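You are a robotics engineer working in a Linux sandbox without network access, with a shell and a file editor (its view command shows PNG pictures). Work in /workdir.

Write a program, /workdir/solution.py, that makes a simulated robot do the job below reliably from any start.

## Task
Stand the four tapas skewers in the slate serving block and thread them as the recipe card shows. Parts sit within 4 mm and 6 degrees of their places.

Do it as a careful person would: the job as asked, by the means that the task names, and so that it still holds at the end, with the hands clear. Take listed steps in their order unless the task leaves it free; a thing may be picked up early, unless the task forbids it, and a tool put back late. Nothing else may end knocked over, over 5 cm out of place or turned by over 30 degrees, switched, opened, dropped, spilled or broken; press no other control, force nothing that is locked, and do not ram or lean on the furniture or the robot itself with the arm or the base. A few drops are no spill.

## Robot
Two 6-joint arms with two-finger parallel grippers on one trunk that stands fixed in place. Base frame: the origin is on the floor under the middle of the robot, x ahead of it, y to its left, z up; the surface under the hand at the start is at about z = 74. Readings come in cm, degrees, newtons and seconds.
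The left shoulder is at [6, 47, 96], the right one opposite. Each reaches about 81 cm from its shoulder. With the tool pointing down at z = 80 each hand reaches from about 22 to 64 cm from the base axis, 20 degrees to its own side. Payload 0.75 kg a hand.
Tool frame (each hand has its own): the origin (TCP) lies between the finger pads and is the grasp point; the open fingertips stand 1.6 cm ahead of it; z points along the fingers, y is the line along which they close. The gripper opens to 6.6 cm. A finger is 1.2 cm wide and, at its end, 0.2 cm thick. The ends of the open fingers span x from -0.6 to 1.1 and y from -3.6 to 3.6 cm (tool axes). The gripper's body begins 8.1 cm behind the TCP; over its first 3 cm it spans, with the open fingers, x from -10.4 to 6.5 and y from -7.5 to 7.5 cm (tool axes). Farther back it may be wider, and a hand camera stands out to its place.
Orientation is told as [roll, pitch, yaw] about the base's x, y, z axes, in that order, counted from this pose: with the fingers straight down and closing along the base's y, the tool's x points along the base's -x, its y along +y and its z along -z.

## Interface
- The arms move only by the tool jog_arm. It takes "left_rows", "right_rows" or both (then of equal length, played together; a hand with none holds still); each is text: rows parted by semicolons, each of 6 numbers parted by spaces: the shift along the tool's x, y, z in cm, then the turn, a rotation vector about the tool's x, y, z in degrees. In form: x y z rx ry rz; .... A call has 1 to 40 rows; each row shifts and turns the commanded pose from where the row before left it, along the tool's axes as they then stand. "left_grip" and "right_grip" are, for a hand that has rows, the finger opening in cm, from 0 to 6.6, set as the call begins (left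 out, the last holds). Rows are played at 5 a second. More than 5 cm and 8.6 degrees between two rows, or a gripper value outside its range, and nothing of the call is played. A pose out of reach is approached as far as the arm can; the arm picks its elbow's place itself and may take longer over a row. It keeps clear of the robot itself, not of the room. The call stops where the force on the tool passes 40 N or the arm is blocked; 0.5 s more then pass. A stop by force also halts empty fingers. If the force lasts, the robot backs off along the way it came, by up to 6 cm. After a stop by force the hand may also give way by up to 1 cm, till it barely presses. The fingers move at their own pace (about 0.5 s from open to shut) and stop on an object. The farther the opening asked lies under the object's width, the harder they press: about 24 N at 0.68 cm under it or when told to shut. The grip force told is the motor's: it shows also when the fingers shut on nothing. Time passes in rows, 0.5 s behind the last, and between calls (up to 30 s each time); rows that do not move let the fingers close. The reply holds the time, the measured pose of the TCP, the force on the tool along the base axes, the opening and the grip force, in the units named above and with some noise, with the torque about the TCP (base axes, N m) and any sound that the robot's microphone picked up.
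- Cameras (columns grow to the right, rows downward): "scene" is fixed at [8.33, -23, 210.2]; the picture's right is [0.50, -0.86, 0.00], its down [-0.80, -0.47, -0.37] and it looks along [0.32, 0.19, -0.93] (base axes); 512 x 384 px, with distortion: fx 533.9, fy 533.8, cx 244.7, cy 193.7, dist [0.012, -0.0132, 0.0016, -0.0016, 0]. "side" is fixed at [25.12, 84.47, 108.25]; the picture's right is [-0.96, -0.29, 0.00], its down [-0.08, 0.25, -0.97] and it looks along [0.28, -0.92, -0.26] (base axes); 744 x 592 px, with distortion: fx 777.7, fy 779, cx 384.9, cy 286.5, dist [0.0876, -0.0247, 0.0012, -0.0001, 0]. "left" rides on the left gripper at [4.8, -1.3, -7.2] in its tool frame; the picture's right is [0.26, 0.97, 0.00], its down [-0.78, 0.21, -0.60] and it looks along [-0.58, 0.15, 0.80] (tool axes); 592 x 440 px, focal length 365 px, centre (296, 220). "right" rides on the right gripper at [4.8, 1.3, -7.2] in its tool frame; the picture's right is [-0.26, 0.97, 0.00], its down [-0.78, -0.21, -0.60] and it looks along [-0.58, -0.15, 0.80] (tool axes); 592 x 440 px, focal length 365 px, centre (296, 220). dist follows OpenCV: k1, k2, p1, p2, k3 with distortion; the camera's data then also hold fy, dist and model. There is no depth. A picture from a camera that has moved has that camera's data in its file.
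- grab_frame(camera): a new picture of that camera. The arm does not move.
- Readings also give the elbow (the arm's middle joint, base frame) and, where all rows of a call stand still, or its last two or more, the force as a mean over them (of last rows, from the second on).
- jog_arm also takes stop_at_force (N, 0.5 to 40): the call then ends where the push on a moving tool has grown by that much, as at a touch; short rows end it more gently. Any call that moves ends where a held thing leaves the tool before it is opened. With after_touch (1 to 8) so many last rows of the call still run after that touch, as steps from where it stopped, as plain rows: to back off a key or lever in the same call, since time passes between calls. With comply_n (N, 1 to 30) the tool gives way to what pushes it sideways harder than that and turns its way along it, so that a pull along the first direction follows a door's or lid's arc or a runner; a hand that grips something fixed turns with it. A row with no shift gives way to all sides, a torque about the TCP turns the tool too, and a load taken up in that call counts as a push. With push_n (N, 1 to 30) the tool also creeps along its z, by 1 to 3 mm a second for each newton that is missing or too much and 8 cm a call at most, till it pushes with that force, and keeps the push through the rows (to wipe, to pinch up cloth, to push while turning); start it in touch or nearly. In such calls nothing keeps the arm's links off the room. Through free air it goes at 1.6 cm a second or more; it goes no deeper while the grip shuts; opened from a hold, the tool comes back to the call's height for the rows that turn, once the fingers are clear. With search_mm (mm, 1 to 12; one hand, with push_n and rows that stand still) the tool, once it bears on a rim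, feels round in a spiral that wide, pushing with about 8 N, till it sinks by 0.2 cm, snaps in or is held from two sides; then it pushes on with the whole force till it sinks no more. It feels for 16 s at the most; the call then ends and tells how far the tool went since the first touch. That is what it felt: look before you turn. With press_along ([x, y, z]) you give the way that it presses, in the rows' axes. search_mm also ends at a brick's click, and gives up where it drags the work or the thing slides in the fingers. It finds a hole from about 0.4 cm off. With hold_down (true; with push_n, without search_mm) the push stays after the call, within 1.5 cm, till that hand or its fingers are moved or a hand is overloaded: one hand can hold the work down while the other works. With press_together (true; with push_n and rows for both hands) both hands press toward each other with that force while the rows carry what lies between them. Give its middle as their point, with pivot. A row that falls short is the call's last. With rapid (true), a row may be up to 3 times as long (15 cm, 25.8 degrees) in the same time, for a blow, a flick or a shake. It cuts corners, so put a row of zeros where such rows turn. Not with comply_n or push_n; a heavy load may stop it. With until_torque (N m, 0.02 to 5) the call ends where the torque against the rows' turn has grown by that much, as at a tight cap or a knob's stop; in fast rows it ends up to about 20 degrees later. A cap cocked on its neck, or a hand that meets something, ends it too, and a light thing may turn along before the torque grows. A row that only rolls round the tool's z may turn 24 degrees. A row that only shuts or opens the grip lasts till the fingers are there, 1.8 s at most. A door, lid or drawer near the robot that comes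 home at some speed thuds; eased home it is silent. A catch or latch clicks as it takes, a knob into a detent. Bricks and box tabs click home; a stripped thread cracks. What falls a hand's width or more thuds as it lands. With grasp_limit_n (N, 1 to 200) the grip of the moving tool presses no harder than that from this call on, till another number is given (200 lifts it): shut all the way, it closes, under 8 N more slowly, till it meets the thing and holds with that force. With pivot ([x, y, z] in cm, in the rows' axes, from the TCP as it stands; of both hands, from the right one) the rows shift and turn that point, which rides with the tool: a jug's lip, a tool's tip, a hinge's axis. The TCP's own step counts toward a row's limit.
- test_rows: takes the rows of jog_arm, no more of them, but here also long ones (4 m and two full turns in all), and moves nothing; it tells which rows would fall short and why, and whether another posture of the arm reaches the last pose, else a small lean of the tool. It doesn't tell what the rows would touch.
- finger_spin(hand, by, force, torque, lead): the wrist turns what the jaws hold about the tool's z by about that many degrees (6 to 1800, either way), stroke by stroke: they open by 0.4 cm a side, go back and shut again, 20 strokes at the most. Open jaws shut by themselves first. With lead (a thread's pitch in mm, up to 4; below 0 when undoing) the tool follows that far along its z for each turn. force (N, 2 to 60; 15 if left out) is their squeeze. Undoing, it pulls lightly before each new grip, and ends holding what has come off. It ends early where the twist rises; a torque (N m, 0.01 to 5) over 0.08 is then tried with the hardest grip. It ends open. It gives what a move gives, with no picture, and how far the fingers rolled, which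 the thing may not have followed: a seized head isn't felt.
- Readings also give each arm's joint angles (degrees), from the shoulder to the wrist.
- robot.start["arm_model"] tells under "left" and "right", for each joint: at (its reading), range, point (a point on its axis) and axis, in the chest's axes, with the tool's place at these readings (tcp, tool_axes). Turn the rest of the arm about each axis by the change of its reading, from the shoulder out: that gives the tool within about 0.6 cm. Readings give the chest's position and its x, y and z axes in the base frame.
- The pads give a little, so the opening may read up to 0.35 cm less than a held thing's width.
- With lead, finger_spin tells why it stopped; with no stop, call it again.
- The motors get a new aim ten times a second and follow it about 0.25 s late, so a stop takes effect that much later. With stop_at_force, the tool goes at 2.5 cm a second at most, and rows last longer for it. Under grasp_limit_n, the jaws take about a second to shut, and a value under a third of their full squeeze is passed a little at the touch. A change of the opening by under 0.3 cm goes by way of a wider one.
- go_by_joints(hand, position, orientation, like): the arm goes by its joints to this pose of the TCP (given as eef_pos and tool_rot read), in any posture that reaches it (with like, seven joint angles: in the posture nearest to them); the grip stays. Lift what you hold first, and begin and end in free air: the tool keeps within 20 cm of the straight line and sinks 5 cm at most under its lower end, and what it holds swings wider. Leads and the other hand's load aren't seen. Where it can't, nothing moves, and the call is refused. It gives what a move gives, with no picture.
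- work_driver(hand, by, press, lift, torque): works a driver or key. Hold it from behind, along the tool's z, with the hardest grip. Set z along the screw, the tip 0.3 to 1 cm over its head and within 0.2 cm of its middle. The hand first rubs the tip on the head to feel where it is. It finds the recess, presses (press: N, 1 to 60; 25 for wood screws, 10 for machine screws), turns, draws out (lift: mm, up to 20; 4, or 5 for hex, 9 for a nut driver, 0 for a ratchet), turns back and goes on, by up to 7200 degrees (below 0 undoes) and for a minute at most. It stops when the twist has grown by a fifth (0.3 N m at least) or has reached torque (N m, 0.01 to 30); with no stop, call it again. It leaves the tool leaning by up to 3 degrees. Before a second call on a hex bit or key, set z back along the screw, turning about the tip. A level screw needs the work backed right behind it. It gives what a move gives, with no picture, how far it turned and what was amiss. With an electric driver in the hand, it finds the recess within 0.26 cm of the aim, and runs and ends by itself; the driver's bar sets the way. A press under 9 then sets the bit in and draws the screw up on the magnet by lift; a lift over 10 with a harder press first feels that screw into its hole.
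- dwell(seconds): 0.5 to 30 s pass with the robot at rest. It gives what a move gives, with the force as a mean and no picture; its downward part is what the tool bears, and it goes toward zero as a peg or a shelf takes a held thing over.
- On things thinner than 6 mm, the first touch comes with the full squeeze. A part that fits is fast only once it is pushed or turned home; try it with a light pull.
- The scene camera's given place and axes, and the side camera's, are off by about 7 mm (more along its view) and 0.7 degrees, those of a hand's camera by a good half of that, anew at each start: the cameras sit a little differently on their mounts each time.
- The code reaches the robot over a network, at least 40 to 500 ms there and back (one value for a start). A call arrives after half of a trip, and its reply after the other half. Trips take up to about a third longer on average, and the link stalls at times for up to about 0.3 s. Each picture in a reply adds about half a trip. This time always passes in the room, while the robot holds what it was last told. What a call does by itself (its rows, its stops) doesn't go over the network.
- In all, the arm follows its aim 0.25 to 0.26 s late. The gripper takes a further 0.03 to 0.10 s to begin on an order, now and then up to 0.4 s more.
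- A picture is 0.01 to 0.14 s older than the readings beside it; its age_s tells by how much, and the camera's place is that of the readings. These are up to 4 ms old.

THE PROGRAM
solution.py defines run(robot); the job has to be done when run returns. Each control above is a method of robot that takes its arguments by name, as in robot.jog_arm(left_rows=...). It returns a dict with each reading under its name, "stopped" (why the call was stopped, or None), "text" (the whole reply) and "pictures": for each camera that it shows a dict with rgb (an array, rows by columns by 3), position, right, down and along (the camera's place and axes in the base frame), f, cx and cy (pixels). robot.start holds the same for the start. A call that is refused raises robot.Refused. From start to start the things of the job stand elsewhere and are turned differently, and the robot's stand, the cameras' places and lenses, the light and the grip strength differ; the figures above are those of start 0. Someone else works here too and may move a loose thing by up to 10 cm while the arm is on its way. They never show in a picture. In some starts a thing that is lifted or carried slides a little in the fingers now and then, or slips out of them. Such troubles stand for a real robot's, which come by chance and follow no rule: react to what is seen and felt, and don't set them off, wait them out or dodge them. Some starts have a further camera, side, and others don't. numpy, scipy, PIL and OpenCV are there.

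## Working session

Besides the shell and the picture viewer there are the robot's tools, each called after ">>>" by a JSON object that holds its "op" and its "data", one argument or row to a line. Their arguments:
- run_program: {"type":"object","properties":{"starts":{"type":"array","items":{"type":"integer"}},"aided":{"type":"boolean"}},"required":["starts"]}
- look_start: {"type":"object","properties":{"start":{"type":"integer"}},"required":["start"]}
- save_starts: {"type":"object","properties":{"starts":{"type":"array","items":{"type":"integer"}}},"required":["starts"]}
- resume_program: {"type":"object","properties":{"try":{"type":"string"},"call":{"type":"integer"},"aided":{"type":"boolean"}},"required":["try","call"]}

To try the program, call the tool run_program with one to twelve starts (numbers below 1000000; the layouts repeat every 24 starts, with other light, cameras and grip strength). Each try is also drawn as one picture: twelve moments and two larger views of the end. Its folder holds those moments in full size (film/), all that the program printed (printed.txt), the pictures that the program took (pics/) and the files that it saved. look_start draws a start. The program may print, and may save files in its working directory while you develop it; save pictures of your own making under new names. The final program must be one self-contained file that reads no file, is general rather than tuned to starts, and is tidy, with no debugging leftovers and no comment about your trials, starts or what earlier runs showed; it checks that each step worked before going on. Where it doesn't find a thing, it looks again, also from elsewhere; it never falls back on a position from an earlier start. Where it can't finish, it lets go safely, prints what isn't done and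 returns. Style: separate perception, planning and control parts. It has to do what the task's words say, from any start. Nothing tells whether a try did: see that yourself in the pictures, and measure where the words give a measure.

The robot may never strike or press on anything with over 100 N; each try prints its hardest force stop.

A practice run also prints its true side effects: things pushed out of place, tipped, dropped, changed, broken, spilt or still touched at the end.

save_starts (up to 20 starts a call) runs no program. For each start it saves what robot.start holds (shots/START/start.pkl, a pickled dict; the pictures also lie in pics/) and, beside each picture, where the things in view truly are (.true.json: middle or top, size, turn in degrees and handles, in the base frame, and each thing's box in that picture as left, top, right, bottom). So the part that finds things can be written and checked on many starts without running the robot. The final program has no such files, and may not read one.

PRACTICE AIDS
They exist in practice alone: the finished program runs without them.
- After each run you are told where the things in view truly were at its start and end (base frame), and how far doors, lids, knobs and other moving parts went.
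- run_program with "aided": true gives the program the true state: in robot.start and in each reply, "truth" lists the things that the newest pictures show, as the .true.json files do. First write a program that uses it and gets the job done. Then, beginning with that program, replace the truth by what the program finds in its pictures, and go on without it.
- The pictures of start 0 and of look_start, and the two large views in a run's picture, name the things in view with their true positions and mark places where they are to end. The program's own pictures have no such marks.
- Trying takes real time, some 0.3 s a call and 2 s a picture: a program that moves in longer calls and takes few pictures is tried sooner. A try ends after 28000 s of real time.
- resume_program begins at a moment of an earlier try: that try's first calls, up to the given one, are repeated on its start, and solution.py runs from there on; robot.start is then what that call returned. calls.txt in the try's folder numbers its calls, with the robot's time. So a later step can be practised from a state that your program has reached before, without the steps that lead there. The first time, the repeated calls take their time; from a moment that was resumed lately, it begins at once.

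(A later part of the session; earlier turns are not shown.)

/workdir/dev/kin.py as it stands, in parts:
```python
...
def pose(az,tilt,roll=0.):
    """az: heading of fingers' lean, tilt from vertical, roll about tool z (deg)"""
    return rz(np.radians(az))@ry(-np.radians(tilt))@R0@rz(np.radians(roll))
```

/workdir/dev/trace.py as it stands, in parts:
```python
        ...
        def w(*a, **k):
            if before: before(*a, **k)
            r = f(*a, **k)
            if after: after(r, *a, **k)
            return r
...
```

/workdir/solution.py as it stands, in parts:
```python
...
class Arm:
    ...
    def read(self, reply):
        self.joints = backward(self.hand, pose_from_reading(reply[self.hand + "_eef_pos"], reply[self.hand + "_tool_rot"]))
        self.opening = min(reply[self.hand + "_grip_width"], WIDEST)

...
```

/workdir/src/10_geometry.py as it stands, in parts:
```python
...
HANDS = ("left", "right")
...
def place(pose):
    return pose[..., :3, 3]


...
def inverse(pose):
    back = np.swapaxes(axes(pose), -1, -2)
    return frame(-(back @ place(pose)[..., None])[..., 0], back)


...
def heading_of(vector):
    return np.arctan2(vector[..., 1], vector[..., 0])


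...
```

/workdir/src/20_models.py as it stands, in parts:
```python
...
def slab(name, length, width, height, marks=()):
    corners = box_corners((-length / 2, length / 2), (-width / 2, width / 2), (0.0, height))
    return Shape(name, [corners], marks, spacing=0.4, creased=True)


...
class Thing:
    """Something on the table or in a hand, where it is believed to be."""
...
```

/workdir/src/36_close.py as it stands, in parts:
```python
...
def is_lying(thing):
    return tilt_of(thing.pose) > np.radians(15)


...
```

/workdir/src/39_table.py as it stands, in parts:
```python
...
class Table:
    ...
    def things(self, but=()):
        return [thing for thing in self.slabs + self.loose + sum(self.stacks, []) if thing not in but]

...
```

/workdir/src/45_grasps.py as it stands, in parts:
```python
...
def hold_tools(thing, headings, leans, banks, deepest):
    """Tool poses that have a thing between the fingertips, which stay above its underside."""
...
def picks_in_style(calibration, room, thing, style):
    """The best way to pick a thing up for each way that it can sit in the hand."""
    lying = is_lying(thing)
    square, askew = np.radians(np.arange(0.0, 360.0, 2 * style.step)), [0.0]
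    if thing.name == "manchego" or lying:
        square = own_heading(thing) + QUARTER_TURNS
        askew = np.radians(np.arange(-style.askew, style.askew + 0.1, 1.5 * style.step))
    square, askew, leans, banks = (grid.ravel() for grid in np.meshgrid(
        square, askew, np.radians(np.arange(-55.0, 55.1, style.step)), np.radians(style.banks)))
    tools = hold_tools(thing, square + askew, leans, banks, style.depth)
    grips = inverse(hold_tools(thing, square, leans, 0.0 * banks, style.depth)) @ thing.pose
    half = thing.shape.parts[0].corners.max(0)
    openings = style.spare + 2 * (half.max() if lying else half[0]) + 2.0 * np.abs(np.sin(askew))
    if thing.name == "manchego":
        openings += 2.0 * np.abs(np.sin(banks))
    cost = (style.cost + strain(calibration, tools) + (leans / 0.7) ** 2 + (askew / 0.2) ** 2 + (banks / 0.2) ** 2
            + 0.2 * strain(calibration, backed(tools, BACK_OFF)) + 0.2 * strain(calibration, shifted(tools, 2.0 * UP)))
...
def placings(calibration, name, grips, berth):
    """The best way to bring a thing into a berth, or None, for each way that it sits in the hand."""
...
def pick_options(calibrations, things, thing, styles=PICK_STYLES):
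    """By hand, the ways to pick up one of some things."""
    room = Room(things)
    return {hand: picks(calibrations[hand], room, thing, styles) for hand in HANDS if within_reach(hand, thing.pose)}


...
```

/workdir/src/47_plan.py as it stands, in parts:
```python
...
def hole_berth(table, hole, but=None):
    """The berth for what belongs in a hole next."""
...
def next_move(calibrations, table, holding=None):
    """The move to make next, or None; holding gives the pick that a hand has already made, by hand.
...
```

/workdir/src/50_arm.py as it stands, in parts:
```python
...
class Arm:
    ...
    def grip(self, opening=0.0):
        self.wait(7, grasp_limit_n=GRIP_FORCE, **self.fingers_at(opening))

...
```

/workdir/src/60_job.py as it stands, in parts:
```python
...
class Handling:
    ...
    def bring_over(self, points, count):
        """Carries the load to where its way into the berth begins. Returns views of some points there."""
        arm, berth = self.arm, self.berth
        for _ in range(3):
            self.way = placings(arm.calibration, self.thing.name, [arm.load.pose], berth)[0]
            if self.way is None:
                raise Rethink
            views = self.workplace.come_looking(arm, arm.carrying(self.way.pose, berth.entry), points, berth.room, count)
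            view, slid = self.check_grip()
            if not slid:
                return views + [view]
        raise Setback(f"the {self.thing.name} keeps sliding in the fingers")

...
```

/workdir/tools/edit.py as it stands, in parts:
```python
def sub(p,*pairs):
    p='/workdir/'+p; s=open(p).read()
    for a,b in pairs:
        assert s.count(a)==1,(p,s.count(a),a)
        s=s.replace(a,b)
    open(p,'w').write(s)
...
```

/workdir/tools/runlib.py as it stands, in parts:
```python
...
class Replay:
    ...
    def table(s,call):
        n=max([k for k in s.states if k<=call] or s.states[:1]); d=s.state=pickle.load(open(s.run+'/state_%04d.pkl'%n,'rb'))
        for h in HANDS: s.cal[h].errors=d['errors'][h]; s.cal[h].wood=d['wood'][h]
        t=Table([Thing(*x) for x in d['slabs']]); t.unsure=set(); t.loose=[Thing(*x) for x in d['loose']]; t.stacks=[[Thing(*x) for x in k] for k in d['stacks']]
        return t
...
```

```bash
cd /workdir; cat src/40_room.py; cat src/39_table.py
```

```text
# =============================================================================
# Planning: reach, clearance and routes
# =============================================================================

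LOWEST_JOINTS = np.radians([-130.0, -55.0, -70.0, -130.0, 10.0, -168.0])
HIGHEST_JOINTS = np.radians([130.0, 69.6, 78.0, 130.0, 122.0, 168.0])
# How readily each joint takes part in a fine move; the fewer joints move, the less their friction spoils it.
MOBILITY = np.array([1.0, 1000.0, 0.04, 0.04, 1.0, 0.0])
SHOULDER_JOINT = np.eye(6)[1]
LONGEST_SPAN = 60.0
AMPLE = 2.5
PALM_POINTS = np.concatenate([body.corners for body in PALM])


def strain(calibration, tools):
    """A cost for each tool pose that grows toward the limits of the arm, and is infinite beyond them."""
    joints, span = calibration.joints_for(tools), calibration.span(tools)
    _, shoulder, _, forearm, pitch, roll = np.moveaxis(np.degrees(joints), -1, 0)
    cost = (excess(span - 56.0, 3.0) + excess(shoulder - 63.0, 4.0) + excess(32.0 - pitch, 10.0)
            + excess(pitch - 108.0, 10.0) + (forearm / 70.0) ** 2 + (roll / 170.0) ** 2)
    brink = excess(span - 59.0, 0.3) + excess(shoulder - 68.3, 0.75)
    within = np.all((joints > LOWEST_JOINTS) & (joints < HIGHEST_JOINTS), -1) & (span < LONGEST_SPAN)
    return np.where(within, cost + brink, np.inf)


def hand_distance(points, openings):
    """The distance of points, given in the tool's frame, from the hand."""
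    folded = points.copy()
    folded[:, 1] = np.abs(folded[:, 1]) - openings / 2
    return np.min([body.distance(folded) for body in FINGER_BODIES] + [body.distance(points) - 0.1 for body in PALM], 0)


class Room:
    """What a hand has to keep clear of: some things, and all that is below a floor."""

    def __init__(self, things, floor=TABLE):
        self.floor = floor
        self.skin = np.concatenate([carry(thing.pose, thing.shape.skin) for thing in things])
        self.tree = KDTree(self.skin)
        self.slabs = [(thing.shape.parts[0], inverse(thing.pose)) for thing in things if thing.name in SLABS]
        self.slabs.append((PEDESTAL, np.eye(4)))

    def above_slabs(self, points):
        return np.min([points[..., 2] - self.floor] + [body.distance(carry(back, points.reshape(-1, 3))).reshape(
            points.shape[:-1]) for body, back in self.slabs], 0)

    def clearance(self, hand, tools, opening, load=None):
        """The gap, up to an ample one, that each tool pose leaves; the load is a thing posed in the tool's frame."""
        openings = np.broadcast_to(opening, len(tools))
        finger = FINGER + np.multiply.outer(openings / 2, [0.0, 1.0, 0.0])[:, None]
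        fingers = np.concatenate([finger, finger * [1.0, -1.0, 1.0]], 1)
        tips = np.where(fingers[..., 2] > 0.0, 4.0, 1.0)
        gaps = np.minimum((self.above_slabs(carry(tools, fingers)) * tips).min(1),
                          self.above_slabs(carry(tools, PALM_POINTS)).min(1) - 0.1)
        for first in range(0, len(tools), 100):
            batch = slice(first, first + 100)
            gaps[batch] = np.minimum(gaps[batch], self.skin_gaps(hand, tools[batch], openings[batch]))
        if load is not None:
            beads = carry(tools @ load.pose, load.shape.beads[:, :3])
            near = self.tree.query(beads, distance_upper_bound=6.0)[0]
            gaps = np.minimum(gaps, (np.minimum(near, self.above_slabs(beads)) - load.shape.beads[:, 3]).min(1))
        return np.minimum(gaps, AMPLE)

    def skin_gaps(self, hand, tools, openings):
        gaps = np.full(len(tools), AMPLE)
        wrists = place(tools) - HAND_LENGTH * tools[:, :3, 2]
        middles = 0.5 * (wrists + place(tools))
        skin = self.skin[np.all((self.skin > middles.min(0) - 16.0) & (self.skin < middles.max(0) + 16.0), 1)]
        which, point = np.nonzero(np.sum(skin * skin, 1) - 2 * middles @ skin.T < 16.0**2 - np.sum(middles**2, 1)[:, None])
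        local = np.einsum("ni,nij->nj", skin[point] - place(tools)[which], axes(tools)[which])
        near = (local[:, 2] < 1.7 + AMPLE) & ((local[:, 2] < -6.8 + AMPLE) | (np.abs(local[:, 0]) < 2.7 + AMPLE))
        np.minimum.at(gaps, which[near], hand_distance(local[near], openings[which[near]]))
        tall = self.skin[self.skin[:, 2] > TABLE + 8.0][::3]
        if len(tall):
            forearms = linkage(hand, backward(hand, tools))[0] - wrists
            offsets = tall - wrists[:, None]
            along = np.clip(np.einsum("mni,mi->mn", offsets, forearms) / FOREARM**2, 0.0, 1.0)
            gaps = np.minimum(gaps, np.linalg.norm(offsets - along[..., None] * forearms[:, None], axis=2).min(1) - 4.5)
        return gaps


def raised(hand, tool, height):
    """A tool pose lifted to a height, and drawn toward the shoulder as far as that takes."""
    tool = shifted(tool, max(0.0, height - place(tool)[2]) * UP)
    wrist = wrist_offset(hand, tool)
    beyond = np.linalg.norm(wrist[:2]) - np.sqrt((LONGEST_SPAN - 1.5) ** 2 - wrist[2] ** 2)
    return shifted(tool, -max(0.0, beyond) * unit(wrist * [1.0, 1.0, 0.0]))


def straight(calibration, start, end, step):
    """Joint readings along the straight way between two tool poses, about a step apart."""
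    distance, angle = gap(start, end)
    count = int(np.ceil(max(distance, 30.0 * angle, 1e-3) / step))
    return calibration.joints_for(between(start, end, np.arange(1, count + 1) / count))


def swing(calibration, start, end, step):
    """Joint readings that change evenly between two tool poses."""
    first, last = calibration.joints_for(start), calibration.joints_for(end)
    count = int(np.ceil(max(gap(start, end)[0], 30.0 * np.abs(last - first).max(), 1e-3) / step))
    return np.linspace(first, last, count + 1)[1:]


def creeping(calibration, joints, point, target):
    """Joint readings near others that have a point of the tool at a target; the shoulder sees to the height."""
    for _ in range(2):
        probes = carry(calibration.tool(joints + 1e-4 * np.eye(7, 6, -1)), point[None])[:, 0]
        slopes = (probes[1:] - probes[0]) / 1e-4
        weighted = MOBILITY[:, None] * slopes
        joints = joints + weighted @ np.linalg.solve(slopes.T @ weighted, target - probes[0])
    return joints


def sinking(calibration, joints, point, height):
    """Joint readings to which the shoulder alone leads, with a point of the tool at a height."""
    for _ in range(2):
        here, lower = carry(calibration.tool(joints + np.outer([0.0, 1e-4], SHOULDER_JOINT)), point[None])[:, 0, 2]
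        joints = joints + SHOULDER_JOINT * 1e-4 * (height - here) / (lower - here)
    return joints


def route(calibration, room, start, goal, opening, load=None):
    """Joint readings on a way to a goal that passes over whatever lies between; None if there is none."""
    hand, best = calibration.hand, (np.inf, None)
    for height in (0.0, 83.0, 88.0, 93.0, 97.0, 102.0, 108.0):
        over = [raised(hand, tool, height) if place(tool)[2] < height else tool for tool in (start, goal)]
        joints = np.concatenate([straight(calibration, start, over[0], 1.0), swing(calibration, *over, 1.0),
                                 straight(calibration, over[1], goal, 1.0)])
        tools = calibration.tool(joints)
        gaps = room.clearance(hand, tools, opening, load)
        gone = np.linalg.norm(place(tools)[:, None] - [place(start), place(goal)], axis=2)
        lack = np.max(np.minimum(AMPLE - 0.3, np.min(0.8 * gaps[[0, -1]] + 0.1 * gone, 1)) - gaps)
        if np.all((joints > LOWEST_JOINTS - 0.05) & (joints < HIGHEST_JOINTS + 0.05)) and lack < best[0]:
            best = (lack, joints if gaps.min() >= min(0.0, gaps[0] - 0.1) else None)
        if best[0] <= 0.0:
            break
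    return best[1]


# =============================================================================
# Perception: keeping track of everything on the table
# =============================================================================

class Table:
    """What is known of the slabs, of the loose things and of the stack in each of the block's holes."""

    def __init__(self, slabs):
        self.slabs, self.unsure = slabs, set(slabs)
        self.block, self.rack, self.card = (next(slab for slab in slabs if slab.name == name)
                                            for name in ("block", "rack", "card"))
        self.loose, self.held = [], None
        self.stacks = [[] for _ in BLOCK_HOLES]

    def things(self, but=()):
        return [thing for thing in self.slabs + self.loose + sum(self.stacks, []) if thing not in but]

    def around(self, thing):
        """The bodies that may hide a thing."""
        reach = 12.0 + thing.shape.extent * (thing.name in SLABS)
        return bodies_of([other for other in self.things(but=[thing])
                          if near(other, place(thing.pose), other.shape.extent + reach)])

    def missing(self):
        """How many things of each kind are not accounted for."""
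        known = self.things(but=self.unsure) + [self.held] * (self.held is not None)
        return (Counter(sum(RECIPE, ())) + Counter(slab.name for slab in self.slabs)
                - Counter(thing.name for thing in known))

    def open_holes(self):
        """The holes that still lack the lowest unfinished layer."""
        layer = min(len(stack) for stack in self.stacks)
        return [hole for hole, stack in enumerate(self.stacks) if len(stack) == layer < len(RECIPE)]

    def next_on(self, hole):
        """The thing that belongs in a hole next, posed as it will sit there."""
        names = [layer[hole] for layer in RECIPE[:len(self.stacks[hole]) + 1]]
        halves = [COLLAR_TOP] + [SHAPES[name].half[2] for name in names[1:]]
        height = COLLAR_IN_BLOCK + sum(halves[:-1]) + sum(halves[1:])
        return Thing(names[-1], self.block.pose @ frame((BLOCK_HOLES[hole], 0.0, height)))

    def foreseen(self, layers, but=None):
        """The table as it will be with so many layers done and one thing out of the way."""
        later = copy.copy(self)
        done = sum(RECIPE[:layers], ())
        later.loose = [thing for thing in self.loose if thing.name not in done and thing is not but]
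        later.stacks = [[thing for thing in stack if thing is not but] for stack in self.stacks]
        for hole, stack in enumerate(later.stacks):
            while len(stack) < layers:
                stack.append(later.next_on(hole))
        return later

    def take(self, thing):
        for group in [self.loose] + self.stacks:
            if thing in group:
                group.remove(thing)
        self.held = thing

    def put(self, pose, hole):
        self.held.pose, self.held.put_aside = pose, hole is None
        (self.loose if hole is None else self.stacks[hole]).append(self.held)
        self.held = None

    def update(self, views):
        """Checks the known things that the views show, and searches the views for the missing ones."""
        for slab in self.slabs:
            self.locate(slab, views)
        self.loose = [thing for thing in self.loose if self.confirm(thing, views, self.follow) is not False]
        if self.block not in self.unsure:
            self.check_stacks(views)
        self.loose += find_skewers(views, self.things(), self.missing())
        self.loose += find_pieces(views, self.things(), self.missing())

    def locate(self, slab, views):
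        """Fits a slab to the views where it was, or else wherever it has got to."""
        if share_in_sight(slab, views) < 0.5 and slab not in self.unsure:
            return
        others = [other for other in self.slabs if other is not slab and other not in self.unsure]
        best = fit_slab(slab, views, bodies_of(others))
        if best.edges < SLAB_EDGES:
            guesses = [Thing(slab.name, pose) for pose in slab_guesses(views, slab.name, 4, bodies_of(others))]
            least = 0.3 if slab is self.card else 0.6
            fits = [fit_slab(guess, views, bodies_of(others)) for guess in guesses if share_in_sight(guess, views) > least
                    and not any(near(other, place(guess.pose), 5.0) for other in others)]
            best = max([best] + fits, key=lambda found: found.edges)
        if best.edges < SLAB_EDGES:
            self.unsure.add(slab)
            return
        self.unsure.discard(slab)
        pose = best.pose
        if pose[:3, 0] @ slab.pose[:3, 0] < 0.0:
            pose = pose @ frame(rotation=about(2, np.pi))
        for thing in sum(self.stacks, []) if slab is self.block else ():
            thing.pose = pose @ inverse(slab.pose) @ thing.pose
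        slab.pose = pose

    def confirm(self, thing, views, check, least=LIKELY):
        """Whether a check finds a thing at its place; None if the views do not show that place well."""
        bodies = self.around(thing)
        views = [view for view in best_views(views, thing, bodies) if view.scale(place(thing.pose)) > 7.0
                 and len(outline(thing.shape, thing.pose, view, bodies).points) > 15]
        if len(views) < 2:
            return None
        found = check(thing, views, bodies)
        if found.merit > least:
            thing.pose = found.thing.pose
        return bool(found.merit > least)

    def follow(self, thing, views, bodies):
        """The find of a loose thing at or near its believed place."""
        found = fit(thing, views, leeway(3.0, 5.0, 0.5, 0.2), 0.8, bodies)
        finds = [judge(thing.name, found, views, bodies, self.slabs)] if is_lying(thing) else []
        if thing.name in PIECES:
            finds.append(identify(thing.name, place(thing.pose), views, self.things(but=[thing]), known=True))
        elif not is_lying(thing):
            finds += [fit_seated(guess, views, bodies) for guess in (thing, Thing(thing.name, found.pose))]
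        return max(finds, key=merit_of)

    def check_stacks(self, views):
        """Takes from each stack what is no longer on top of it, or adds what has plainly fallen into place."""
        for hole, stack in enumerate(self.stacks):
            while stack and self.confirm(stack[-1], views, fit_seated) is False:
                stack.pop()
            while len(stack) < len(RECIPE):
                expected = self.next_on(hole)
                if not self.missing()[expected.name] or not self.confirm(expected, views, fit_seated, PLAIN):
                    break
                stack.append(expected)
            for part in stack[:-1]:
                if part.name in ("skewer", "manchego"):
                    self.confirm(part, views, fit_seated)


def first_impression(views, choice):
    """The table with its slabs where distant views suggest; the choice is among the likeliest places of the block."""
    block = Thing("block", slab_guesses(views, "block", choice + 1)[choice])
    return Table([block, find_card(views)] + [Thing(name, pose) for name, count in (("rack", 1), ("board", 2))
                                              for pose in slab_guesses(views, name, count)])
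```

```bash
cd /workdir; sed -n 50,70p runs/035_start120039/notes.txt; cat > tools/_b.py <<'E'
from runlib import *
R=Replay('035_start120039')
for call in (100,175,195,235):
    t=R.table(call)
    print('call',call,[len(s) for s in t.stacks])
    for sk in t.loose:
        if sk.name=='skewer':
            print(' skewer',place(sk.pose).round(1),is_lying(sk),np.degrees(heading_of(sk.pose[:3,2])).round())
            if not is_lying(sk): continue
            opts=pick_options(R.cal,t.things(),sk)
            for hole in range(4):
              if t.stacks[hole]: continue
              b=hole_berth(t,hole,sk)
              for h,ch in opts.items():
                if not ch: continue
                ways=placings(R.cal[h],'skewer',[p.grip for p in ch],b)
                print('  hole',hole,h,sorted([(int(round(np.degrees(np.arctan2(-p.grip[2,2],-p.grip[0,2])))),round(p.cost,1),round(w.cost,1)) for p,w in zip(ch,ways) if w]))
t=R.table(175); b=hole_berth(t,3)
leans=np.radians(np.arange(-60,61,1.)); sk=Thing('skewer',np.eye(4))
grips=inverse(hold_tools(sk,0*leans,leans,0*leans,.8))
for h in HANDS:
    print(h,[(int(round(np.degrees(l))),round(w.cost,1)) for l,w in zip(leans,placings(R.cal[h],'skewer',grips,b)) if w])
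E
./py tools/_b.py
```

```text
171  follow 0.89 skewer [47.87 33.78 75.89] t90 h-0 d [-0.13 -0.22  0.  ] 1
171 === left skewer [47.87 33.78 75.89] t90 h-0 -> 3 cost 10.9 lean 30 drop 0.0 open 3.5
175  follow 0.80 skewer [47.9  33.75 75.89] t90 h-0 d [ 0.02 -0.03  0.  ] 2
177  track skewer [47.89 33.77 75.79] t89 h-0
179  track skewer [47.87 33.77 75.78] t90 h-0
183  held 0.94 [0.22 0.02 1.37] moved 0.03 1.1 axis [-0.88  0.01 -0.48] w 1.29
183 !!! Rethink
183 === left skewer [47.87 33.77 75.78] t90 h-0 -> [48.   34.   75.89] cost 18.1 lean 30 drop 0.0 open 1.3
185  held 0.95 [0.22 0.03 1.38] moved 0.01 0.9 axis [-0.88  0.01 -0.47] w 1.29
191  follow 0.83 skewer [47.97 33.96 75.89] t90 h-1 d [-0.03 -0.04  0.  ] 1
191 === left skewer [47.97 33.96 75.89] t90 h-1 -> 3 cost 11.0 lean 30 drop 0.0 open 3.5
195  follow 0.82 skewer [47.99 33.96 75.9 ] t90 h-1 d [0.03 0.   0.  ] 2
197  track skewer [48.   33.96 75.79] t90 h-1
199  track skewer [47.98 33.96 75.77] t89 h-1
203  held 0.94 [0.16 0.03 1.51] moved 0.11 1.4 axis [-0.88  0.   -0.47] w 1.27
203 !!! Rethink
203 === left skewer [47.98 33.96 75.77] t89 h-1 -> [48.   34.   75.89] cost 17.3 lean 30 drop 0.0 open 1.3
205  held 0.94 [0.17 0.03 1.49] moved 0.02 0.1 axis [-0.88  0.   -0.47] w 1.27
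211  follow 0.86 skewer [47.98 33.69 75.9 ] t89 h0 d [-0.02 -0.31  0.01] 1
211 === left skewer [47.98 33.69 75.9 ] t89 h0 -> 3 cost 11.7 lean 30 drop 0.0 open 3.5
215  follow 0.75 skewer [47.95 33.74 75.93] t87 h1 d [-0.03  0.05  0.03] 2
call 100 [0, 0, 0, 0]
 skewer [66.6 -9.7 77.9] False -74.0
 skewer [ 58.2 -10.6  77.9] False 12.0
 skewer [ 62.4 -10.1  77.9] False -23.0
 skewer [30.   7.9 74.7] True -90.0
  hole 0 left [(24, np.float64(0.7), np.float64(5.9)), (29, np.float64(1.0), np.float64(5.5)), (34, np.float64(3.8), np.float64(4.7)), (141, np.float64(10.2), np.float64(3.7)), (146, np.float64(3.3), np.float64(4.4))]
  hole 0 right []
  hole 1 left [(24, np.float64(0.7), np.float64(6.0)), (29, np.float64(1.0), np.float64(5.4)), (34, np.float64(3.8), np.float64(5.0)), (141, np.float64(10.2), np.float64(4.2)), (146, np.float64(3.3), np.float64(4.6))]
  hole 1 right []
  hole 2 left [(24, np.float64(0.7), np.float64(7.3)), (29, np.float64(1.0), np.float64(5.6)), (34, np.float64(3.8), np.float64(4.9)), (141, np.float64(10.2), np.float64(4.3)), (146, np.float64(3.3), np.float64(4.7))]
  hole 2 right []
  hole 3 left [(29, np.float64(1.0), np.float64(10.9)), (34, np.float64(3.8), np.float64(8.5))]
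  hole 3 right []
call 175 [1, 0, 0, 0]
 skewer [66.6 -9.7 77.9] False -74.0
 skewer [ 62.4 -10.1  77.9] False -23.0
 skewer [47.9 33.8 75.9] True -0.0
  hole 1 left [(25, np.float64(0.6), np.float64(5.8)), (30, np.float64(0.9), np.float64(5.3)), (35, np.float64(2.8), np.float64(4.9)), (40, np.float64(6.5), np.float64(4.4)), (45, np.float64(12.4), np.float64(3.8)), (135, np.float64(10.8), np.float64(3.7)), (140, np.float64(6.7), np.float64(4.2)), (145, np.float64(3.1), np.float64(4.5))]
  hole 2 left [(25, np.float64(0.6), np.float64(7.9)), (30, np.float64(0.9), np.float64(6.9)), (35, np.float64(2.8), np.float64(6.3)), (40, np.float64(6.5), np.float64(6.1)), (45, np.float64(12.4), np.float64(9.2)), (135, np.float64(10.8), np.float64(6.6)), (140, np.float64(6.7), np.float64(5.9)), (145, np.float64(3.1), np.float64(6.1))]
  hole 3 left [(30, np.float64(0.9), np.float64(10.0))]
call 195 [1, 0, 0, 0]
 skewer [66.6 -9.7 77.9] False -74.0
 skewer [ 62.4 -10.1  77.9] False -23.0
 skewer [48.  34.  75.9] True -1.0
  hole 1 left [(25, np.float64(0.6), np.float64(5.9)), (30, np.float64(0.9), np.float64(5.3)), (35, np.float64(3.0), np.float64(4.9)), (40, np.float64(6.9), np.float64(4.4)), (135, np.float64(11.2), np.float64(3.7)), (140, np.float64(6.9), np.float64(4.2)), (145, np.float64(3.2), np.float64(4.5))]
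  hole 2 left [(25, np.float64(0.6), np.float64(7.8)), (30, np.float64(0.9), np.float64(6.8)), (35, np.float64(3.0), np.float64(6.3)), (40, np.float64(6.9), np.float64(5.9)), (135, np.float64(11.2), np.float64(6.4)), (140, np.float64(6.9), np.float64(5.8)), (145, np.float64(3.2), np.float64(6.0))]
  hole 3 left [(30, np.float64(0.9), np.float64(10.1))]
call 235 [1, 0, 0, 0]
 skewer [66.6 -9.7 77.9] False -74.0
 skewer [ 62.4 -10.1  77.9] False -23.0
 skewer [48.3 33.9 75.9] True -0.0
  hole 1 left [(25, np.float64(0.6), np.float64(5.8)), (30, np.float64(0.9), np.float64(5.3)), (35, np.float64(3.2), np.float64(4.9)), (40, np.float64(8.4), np.float64(4.3)), (135, np.float64(12.9), np.float64(3.7)), (140, np.float64(7.6), np.float64(4.1)), (145, np.float64(3.9), np.float64(4.5))]
  hole 2 left [(25, np.float64(0.6), np.float64(7.5)), (30, np.float64(0.9), np.float64(6.6)), (35, np.float64(3.2), np.float64(6.1)), (40, np.float64(8.4), np.float64(5.8)), (135, np.float64(12.9), np.float64(6.3)), (140, np.float64(7.6), np.float64(5.7)), (145, np.float64(3.9), np.float64(5.9))]
  hole 3 left [(30, np.float64(0.9), np.float64(9.5))]
left [(56, np.float64(10.8)), (57, np.float64(9.7)), (58, np.float64(9.2)), (59, np.float64(9.0)), (60, np.float64(9.3))]
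right []
```

```bash
cd /workdir; grep -n "failed_picks" -B8 -A6 src/20_models.py; cat tools/build.py; cat tools/edit.py
```

```text
114-          spacing=0.7, creased=True))}
115-
116-
117-class Thing:
118-    """Something on the table or in a hand, where it is believed to be."""
119-
120-    def __init__(self, name, pose):
121-        self.name, self.shape, self.pose = name, SHAPES[name], pose
122:        self.put_aside, self.failed_picks = False, []
123-
124-    def bodies(self):
125-        return [(part, self.pose) for part in self.shape.parts]
126-
127-
128-# The finger on the tool's +y side, with y counted from its pad at the tip.
import glob,sys
def source(extra=(),upto='99'):
    fs=[f for f in sorted(glob.glob('/workdir/src/*.py')) if f.split('/')[-1][:2]<=upto]
    return ''.join(open(f).read() for f in fs+list(extra))
if __name__=='__main__':
    open('/workdir/solution.py','w').write(source(sys.argv[1:]))
def sub(p,*pairs):
    p='/workdir/'+p; s=open(p).read()
    for a,b in pairs:
        assert s.count(a)==1,(p,s.count(a),a)
        s=s.replace(a,b)
    open(p,'w').write(s)
def cut(p,first,last,new):
    """replace from the text first up to (not including) the text last"""
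    p='/workdir/'+p; s=open(p).read(); i=s.index(first); j=s.index(last,i+1) if last else len(s)
    open(p,'w').write(s[:i]+new+s[j:])
```

```bash
cd /workdir; cat > tools/_e.py <<'E'
from edit import *
sub('src/20_models.py',("self.put_aside, self.failed_picks = False, []","self.put_aside, self.failed_picks, self.misgrips = False, [], 0"))
sub('src/45_grasps.py',
('''    """The best way to pick a thing up for each way that it can sit in the hand."""
    lying = is_lying(thing)
''','''    """The best way to pick a thing up for each way that it can sit in the hand.

    Each grip that has turned out of no use shifts the leans that are tried, so that the next one differs.
    """
    lying, leans = is_lying(thing), np.arange(-55.0, 55.1, style.step) + style.step * (0.4 * thing.misgrips % 1.0)
'''),
("square, askew, np.radians(np.arange(-55.0, 55.1, style.step)), np.radians(style.banks)))","square, askew, np.radians(leans), np.radians(style.banks)))"))
sub('src/60_job.py',('''            if self.way is None:
                raise Rethink
''','''            if self.way is None:
                self.thing.misgrips += 1
                raise Rethink
'''))
E
cd tools && python3 _e.py && cd .. && cat > tools/_b.py <<'E'
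from runlib import *
R=Replay('035_start120039')
for call in (175,235):
  for m in range(5):
    t=R.table(call)
    for sk in t.loose:
        if sk.name=='skewer' and is_lying(sk): sk.misgrips=m; sk.put_aside=True
    mv=next_move(R.cal,t)
    print(call,m,mv.hand,mv.berth.hole,place(mv.berth.pose).round(),round(mv.cost,1),np.degrees(np.arctan2(-mv.pick.grip[2,2],-mv.pick.grip[0,2])).round(1))
E
./py tools/_b.py; head -20 tools/lib.py
```

```text
175 0 left 3 [66.  2. 78.] 10.9 29.9
175 1 left 3 [66.  2. 78.] 11.3 32.9
175 2 left 3 [66.  2. 78.] 10.4 30.9
175 3 left 3 [66.  2. 78.] 12.5 33.9
175 4 left 3 [66.  2. 78.] 10.5 31.9
235 0 left 3 [66.  2. 78.] 10.5 30.3
235 1 left 3 [66.  2. 78.] 11.5 33.3
235 2 left 3 [66.  2. 78.] 10.2 31.3
235 3 left 3 [66.  2. 78.] 11.5 29.3
235 4 left 3 [66.  2. 78.] 10.7 32.3
import glob,sys,pickle,json,time,os
sys.path.insert(0,'/workdir/tools')
for _f in sorted(glob.glob('/workdir/src/*.py')): exec(compile(open(_f).read(),_f,'exec'))
from mont import mont
from truth import truth
np.set_printoptions(precision=2,suppress=True,linewidth=200)
def start(s): return pickle.load(open(f'/workdir/shots/{s}/start.pkl','rb'))
def oldrun(run):
    L=pickle.load(open(run+'/log.pkl','rb')); out=[]
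    files=[f for f in sorted(glob.glob(run+'/pics/*.png')) if '/000_' not in f]
    for e in L:
        if e['kind']!='pic': continue
        for c,cam in e['r']['cams'].items():
            out.append(dict(cam=c,tag=e['tag'],r=e['r'],file=files[len(out)],meta=cam))
    return out
def picture(p): return dict(p['meta'],rgb=cv2.imread(p['file'])[...,::-1])
def draw(view,things,img=None,z=1,bodies=()):
    img=cv2.resize(view.rgb[...,::-1],None,fx=z,fy=z,interpolation=cv2.INTER_CUBIC) if img is None else img
    for t in things:
        o=outline(t.shape,t.pose,view,bodies)
```

```bash
cd /workdir; python3 tools/build.py; cp -r src keep/src_036; cat > tools/lint.py <<'E'
import ast,collections,builtins
s=open('/workdir/solution.py').read(); t=ast.parse(s)
loads=collections.Counter(n.id for n in ast.walk(t) if isinstance(n,ast.Name) and isinstance(n.ctx,ast.Load))
attrs=collections.Counter(n.attr for n in ast.walk(t) if isinstance(n,ast.Attribute) and isinstance(n.ctx,ast.Load))
top=set()
for n in t.body:
    names=[]
    if isinstance(n,(ast.FunctionDef,ast.ClassDef)): names=[n.name]
    elif isinstance(n,ast.Assign): names=[x.id for g in n.targets for x in ast.walk(g) if isinstance(x,ast.Name)]
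    elif isinstance(n,(ast.Import,ast.ImportFrom)): names=[(a.asname or a.name).split('.')[0] for a in n.names]
    for x in names:
        if x in top: print('twice',x)
        top.add(x)
        if not loads[x] and x!='run': print('unused',x)
    if isinstance(n,ast.ClassDef):
        for m in n.body:
            if isinstance(m,ast.FunctionDef) and not m.name.startswith('__') and not attrs[m.name]: print('unused method',n.name,m.name)
for n in ast.walk(t):
    if isinstance(n,ast.Attribute) and isinstance(n.ctx,ast.Store) and not attrs[n.attr]: print('unused attr',n.attr)
    if isinstance(n,ast.FunctionDef):
        l={x.id for x in ast.walk(n) if isinstance(x,ast.Name) and isinstance(x.ctx,ast.Load)}
        st={x.id for x in ast.walk(n) if isinstance(x,ast.Name) and isinstance(x.ctx,ast.Store)}|{a.arg for a in n.args.args}
        for x in st-l-{'_','self'}: print('unused local',n.name,x)
allst={x.id for x in ast.walk(t) if isinstance(x,ast.Name) and isinstance(x.ctx,ast.Store)}|{a.arg for a in ast.walk(t) if isinstance(a,ast.arg)}|top|{n.name for n in ast.walk(t) if isinstance(n,(ast.FunctionDef,ast.ExceptHandler))}
print('undefined',[x for x in loads if x not in allst and not hasattr(builtins,x)])
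L=s.split('\n'); print(len(L),'lines, longest',max(map(len,L)), 'over 125:',sum(len(x)>125 for x in L))
E
python3 tools/lint.py; grep -n "open(\|pickle\|imwrite\|truth\|print(" solution.py; sed -n 1,60p solution.py; ./py -c "import solution"
```

```text
unused attr rack
undefined []
2724 lines, longest 129 over 125: 5
2450:            print(f"The {self.thing.name} did not go straight into place; trying again.")
2625:                print(f"Setback: {setback}.")
2702:            print(f"Setback while clearing away: {setback}.")
2703:    print("NOT DONE: the hands are not clear.")
2711:        print(f"Hole {hole + 1}: " + (f"NOT DONE, {', '.join(faults)}." if faults else "done."))
2720:        print(f"Giving up: {setback}.")
"""Stands four tapas skewers in the slate serving block and threads them layer by layer, as the recipe card shows.

Perception fits models of the things to pictures, and calibrates each arm and its camera on the block.
Planning chooses the next thing, the hand, the grasp, the vantages and a free way.
Control makes each move by sight, checks its outcome and looks at things again after any setback.
"""

import copy
import itertools
from collections import Counter, namedtuple

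import cv2
import numpy as np
from scipy.spatial import ConvexHull, KDTree
from scipy.spatial.transform import Rotation

# =============================================================================
# Geometry: rigid frames (4 x 4 matrices; cm and radians) and the arm's linkage
# =============================================================================

UP = np.array([0.0, 0.0, 1.0])
HANDS = ("left", "right")
TOOL_DOWN = np.diag([-1.0, 1.0, -1.0])
SHOULDER = {"left": np.array([6.0, 47.0, 96.0]), "right": np.array([6.0, -47.0, 96.0])}
UPPER_ARM = np.array([5.955, 0.0, 30.0])
FOREARM = 30.0
HAND_LENGTH = 19.974
LINK_TO_TOOL = np.array([[0.0, 0.0, 1.0], [0.0, 1.0, 0.0], [-1.0, 0.0, 0.0]])


def unit(v):
    v = np.asarray(v, float)
    return v / np.maximum(np.linalg.norm(v, axis=-1, keepdims=True), 1e-12)


def excess(value, scale):
    return (np.maximum(value, 0.0) / scale) ** 2


def about(axis, angle):
    """Rotation matrices about coordinate axis 0, 1 or 2."""
    angle = np.asarray(angle, float)
    i, j = (axis + 1) % 3, (axis + 2) % 3
    matrix = np.zeros(angle.shape + (3, 3))
    matrix[..., axis, axis] = 1.0
    matrix[..., i, i] = matrix[..., j, j] = np.cos(angle)
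    matrix[..., j, i] = np.sin(angle)
    matrix[..., i, j] = -np.sin(angle)
    return matrix


def turn(vector):
    return Rotation.from_rotvec(vector).as_matrix()


def turn_vector(matrix):
    return Rotation.from_matrix(matrix).as_rotvec()


def turn_between(a, b):
```

```bash
cd /workdir; grep -n "\.rack" src/* dev/* tools/*.py | head; cat > tools/_e.py <<'E'
from edit import *
sub('src/39_table.py',('''        self.block, self.rack, self.card = (next(slab for slab in slabs if slab.name == name)
                                            for name in ("block", "rack", "card"))
''','''        self.block, self.card = (next(slab for slab in slabs if slab.name == name) for name in ("block", "card"))
'''))
E
cd tools && python3 _e.py && cd .. && python3 tools/build.py && python3 tools/lint.py; rm -rf keep/src_036; cp -r src keep/src_036; cat src/20_models.py | head -60; ./py tools/t_plan.py 0 15 3
```

```text
src/39_table.py:12:        self.block, self.rack, self.card = (next(slab for slab in slabs if slab.name == name)
undefined []
2723 lines, longest 129 over 125: 5


# =============================================================================
# Models: the recipe, the things on the table and the gripper
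# =============================================================================

TABLE = 74.0
# The card's steps 2 to 5: one layer after another, each from the leftmost hole to the rightmost.
RECIPE = (("skewer", "skewer", "skewer", "skewer"),
          ("chorizo", "gherkin", "chorizo", "gherkin"),
          ("manchego", "onion", "manchego", "onion"),
          ("olive", "tomato", "olive", "tomato"))
PIECES = ("chorizo", "gherkin", "manchego", "onion", "olive", "tomato")
SLABS = ("card", "block", "rack", "board")
BLOCK_HOLES = (-9.0, -3.0, 3.0, 9.0)
RACK_HOLES = (-6.3, -2.1, 2.1, 6.3)
# Heights on a skewer count from the middle of its collar.
PEG_END, PEG_MIDDLE, COLLAR_TOP, SKEWER_TIP = -3.0, -2.1, 1.0, 9.2
COLLAR_IN_BLOCK, COLLAR_IN_RACK = 4.4, 3.8
BORE, PLAY = 0.39, 0.25


def ring(radius, height=0.0, count=32):
    angles = np.arange(count) * 2 * np.pi / count
    return np.stack([radius * np.cos(angles), radius * np.sin(angles), np.full(count, height)], -1)


def square(half, height, rounding):
    """Corners of a square with rounded corners."""
    quarter = ring(rounding, height, 16)[:5] + [half - rounding, half - rounding, 0.0]
    return np.concatenate([quarter @ about(2, k * np.pi / 2).T for k in range(4)])


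def turned(profile, count=32):
    return np.concatenate([ring(radius, height, count) for radius, height in profile])


def spread(starts, ends, spacing):
    """Evenly spaced points on line segments, and the segment that each lies on."""
    counts = np.maximum(1, np.round(np.linalg.norm(ends - starts, axis=1) / spacing)).astype(int)
    owner = np.repeat(np.arange(len(starts)), counts)
    fraction = (np.arange(len(owner)) - np.repeat(np.cumsum(counts) - counts, counts) + 0.5) / counts[owner]
    return starts[owner] + fraction[:, None] * (ends - starts)[owner], owner


def mesh_edges(corners):
    """The edges of a convex body: their two ends and the normals of the faces on either side."""
    hull = ConvexHull(corners)
    face, slot = np.nonzero(hull.neighbors > np.arange(len(hull.simplices))[:, None])
    first, second = hull.equations[face, :3], hull.equations[hull.neighbors[face, slot], :3]
    bent = np.sum(first * second, 1) < 0.9999
    starts, ends = corners[hull.simplices[face, (slot + 1) % 3]], corners[hull.simplices[face, (slot + 2) % 3]]
    return starts[bent], ends[bent], first[bent], second[bent]


class Shape:
    """A kind of thing: its convex parts, and points on the edges that can show in a picture.

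    Marks are closed lines on a face (a bore's rim, a brass ring), each with that face's normal.
    """
15: skL3(22) skR_32,0(23) skL2(9) skR_32,0(23) skL1(8) skR_32,0(23) skL0(8) ghR3(19)d2 ghR_32,0(10) ghL1 chL2(7) chL0 onR_32,0(19) onL3(12) onR1(11) maL2 maL0 toR_34,-8(18) toL3(11) toR_32,0(8) toL1 olL2 olL0 t50
```

```bash
cd /workdir; md5sum solution.py
```

```text
21aff4ae7b1adf14c0dccc722840a3d6  solution.py
```

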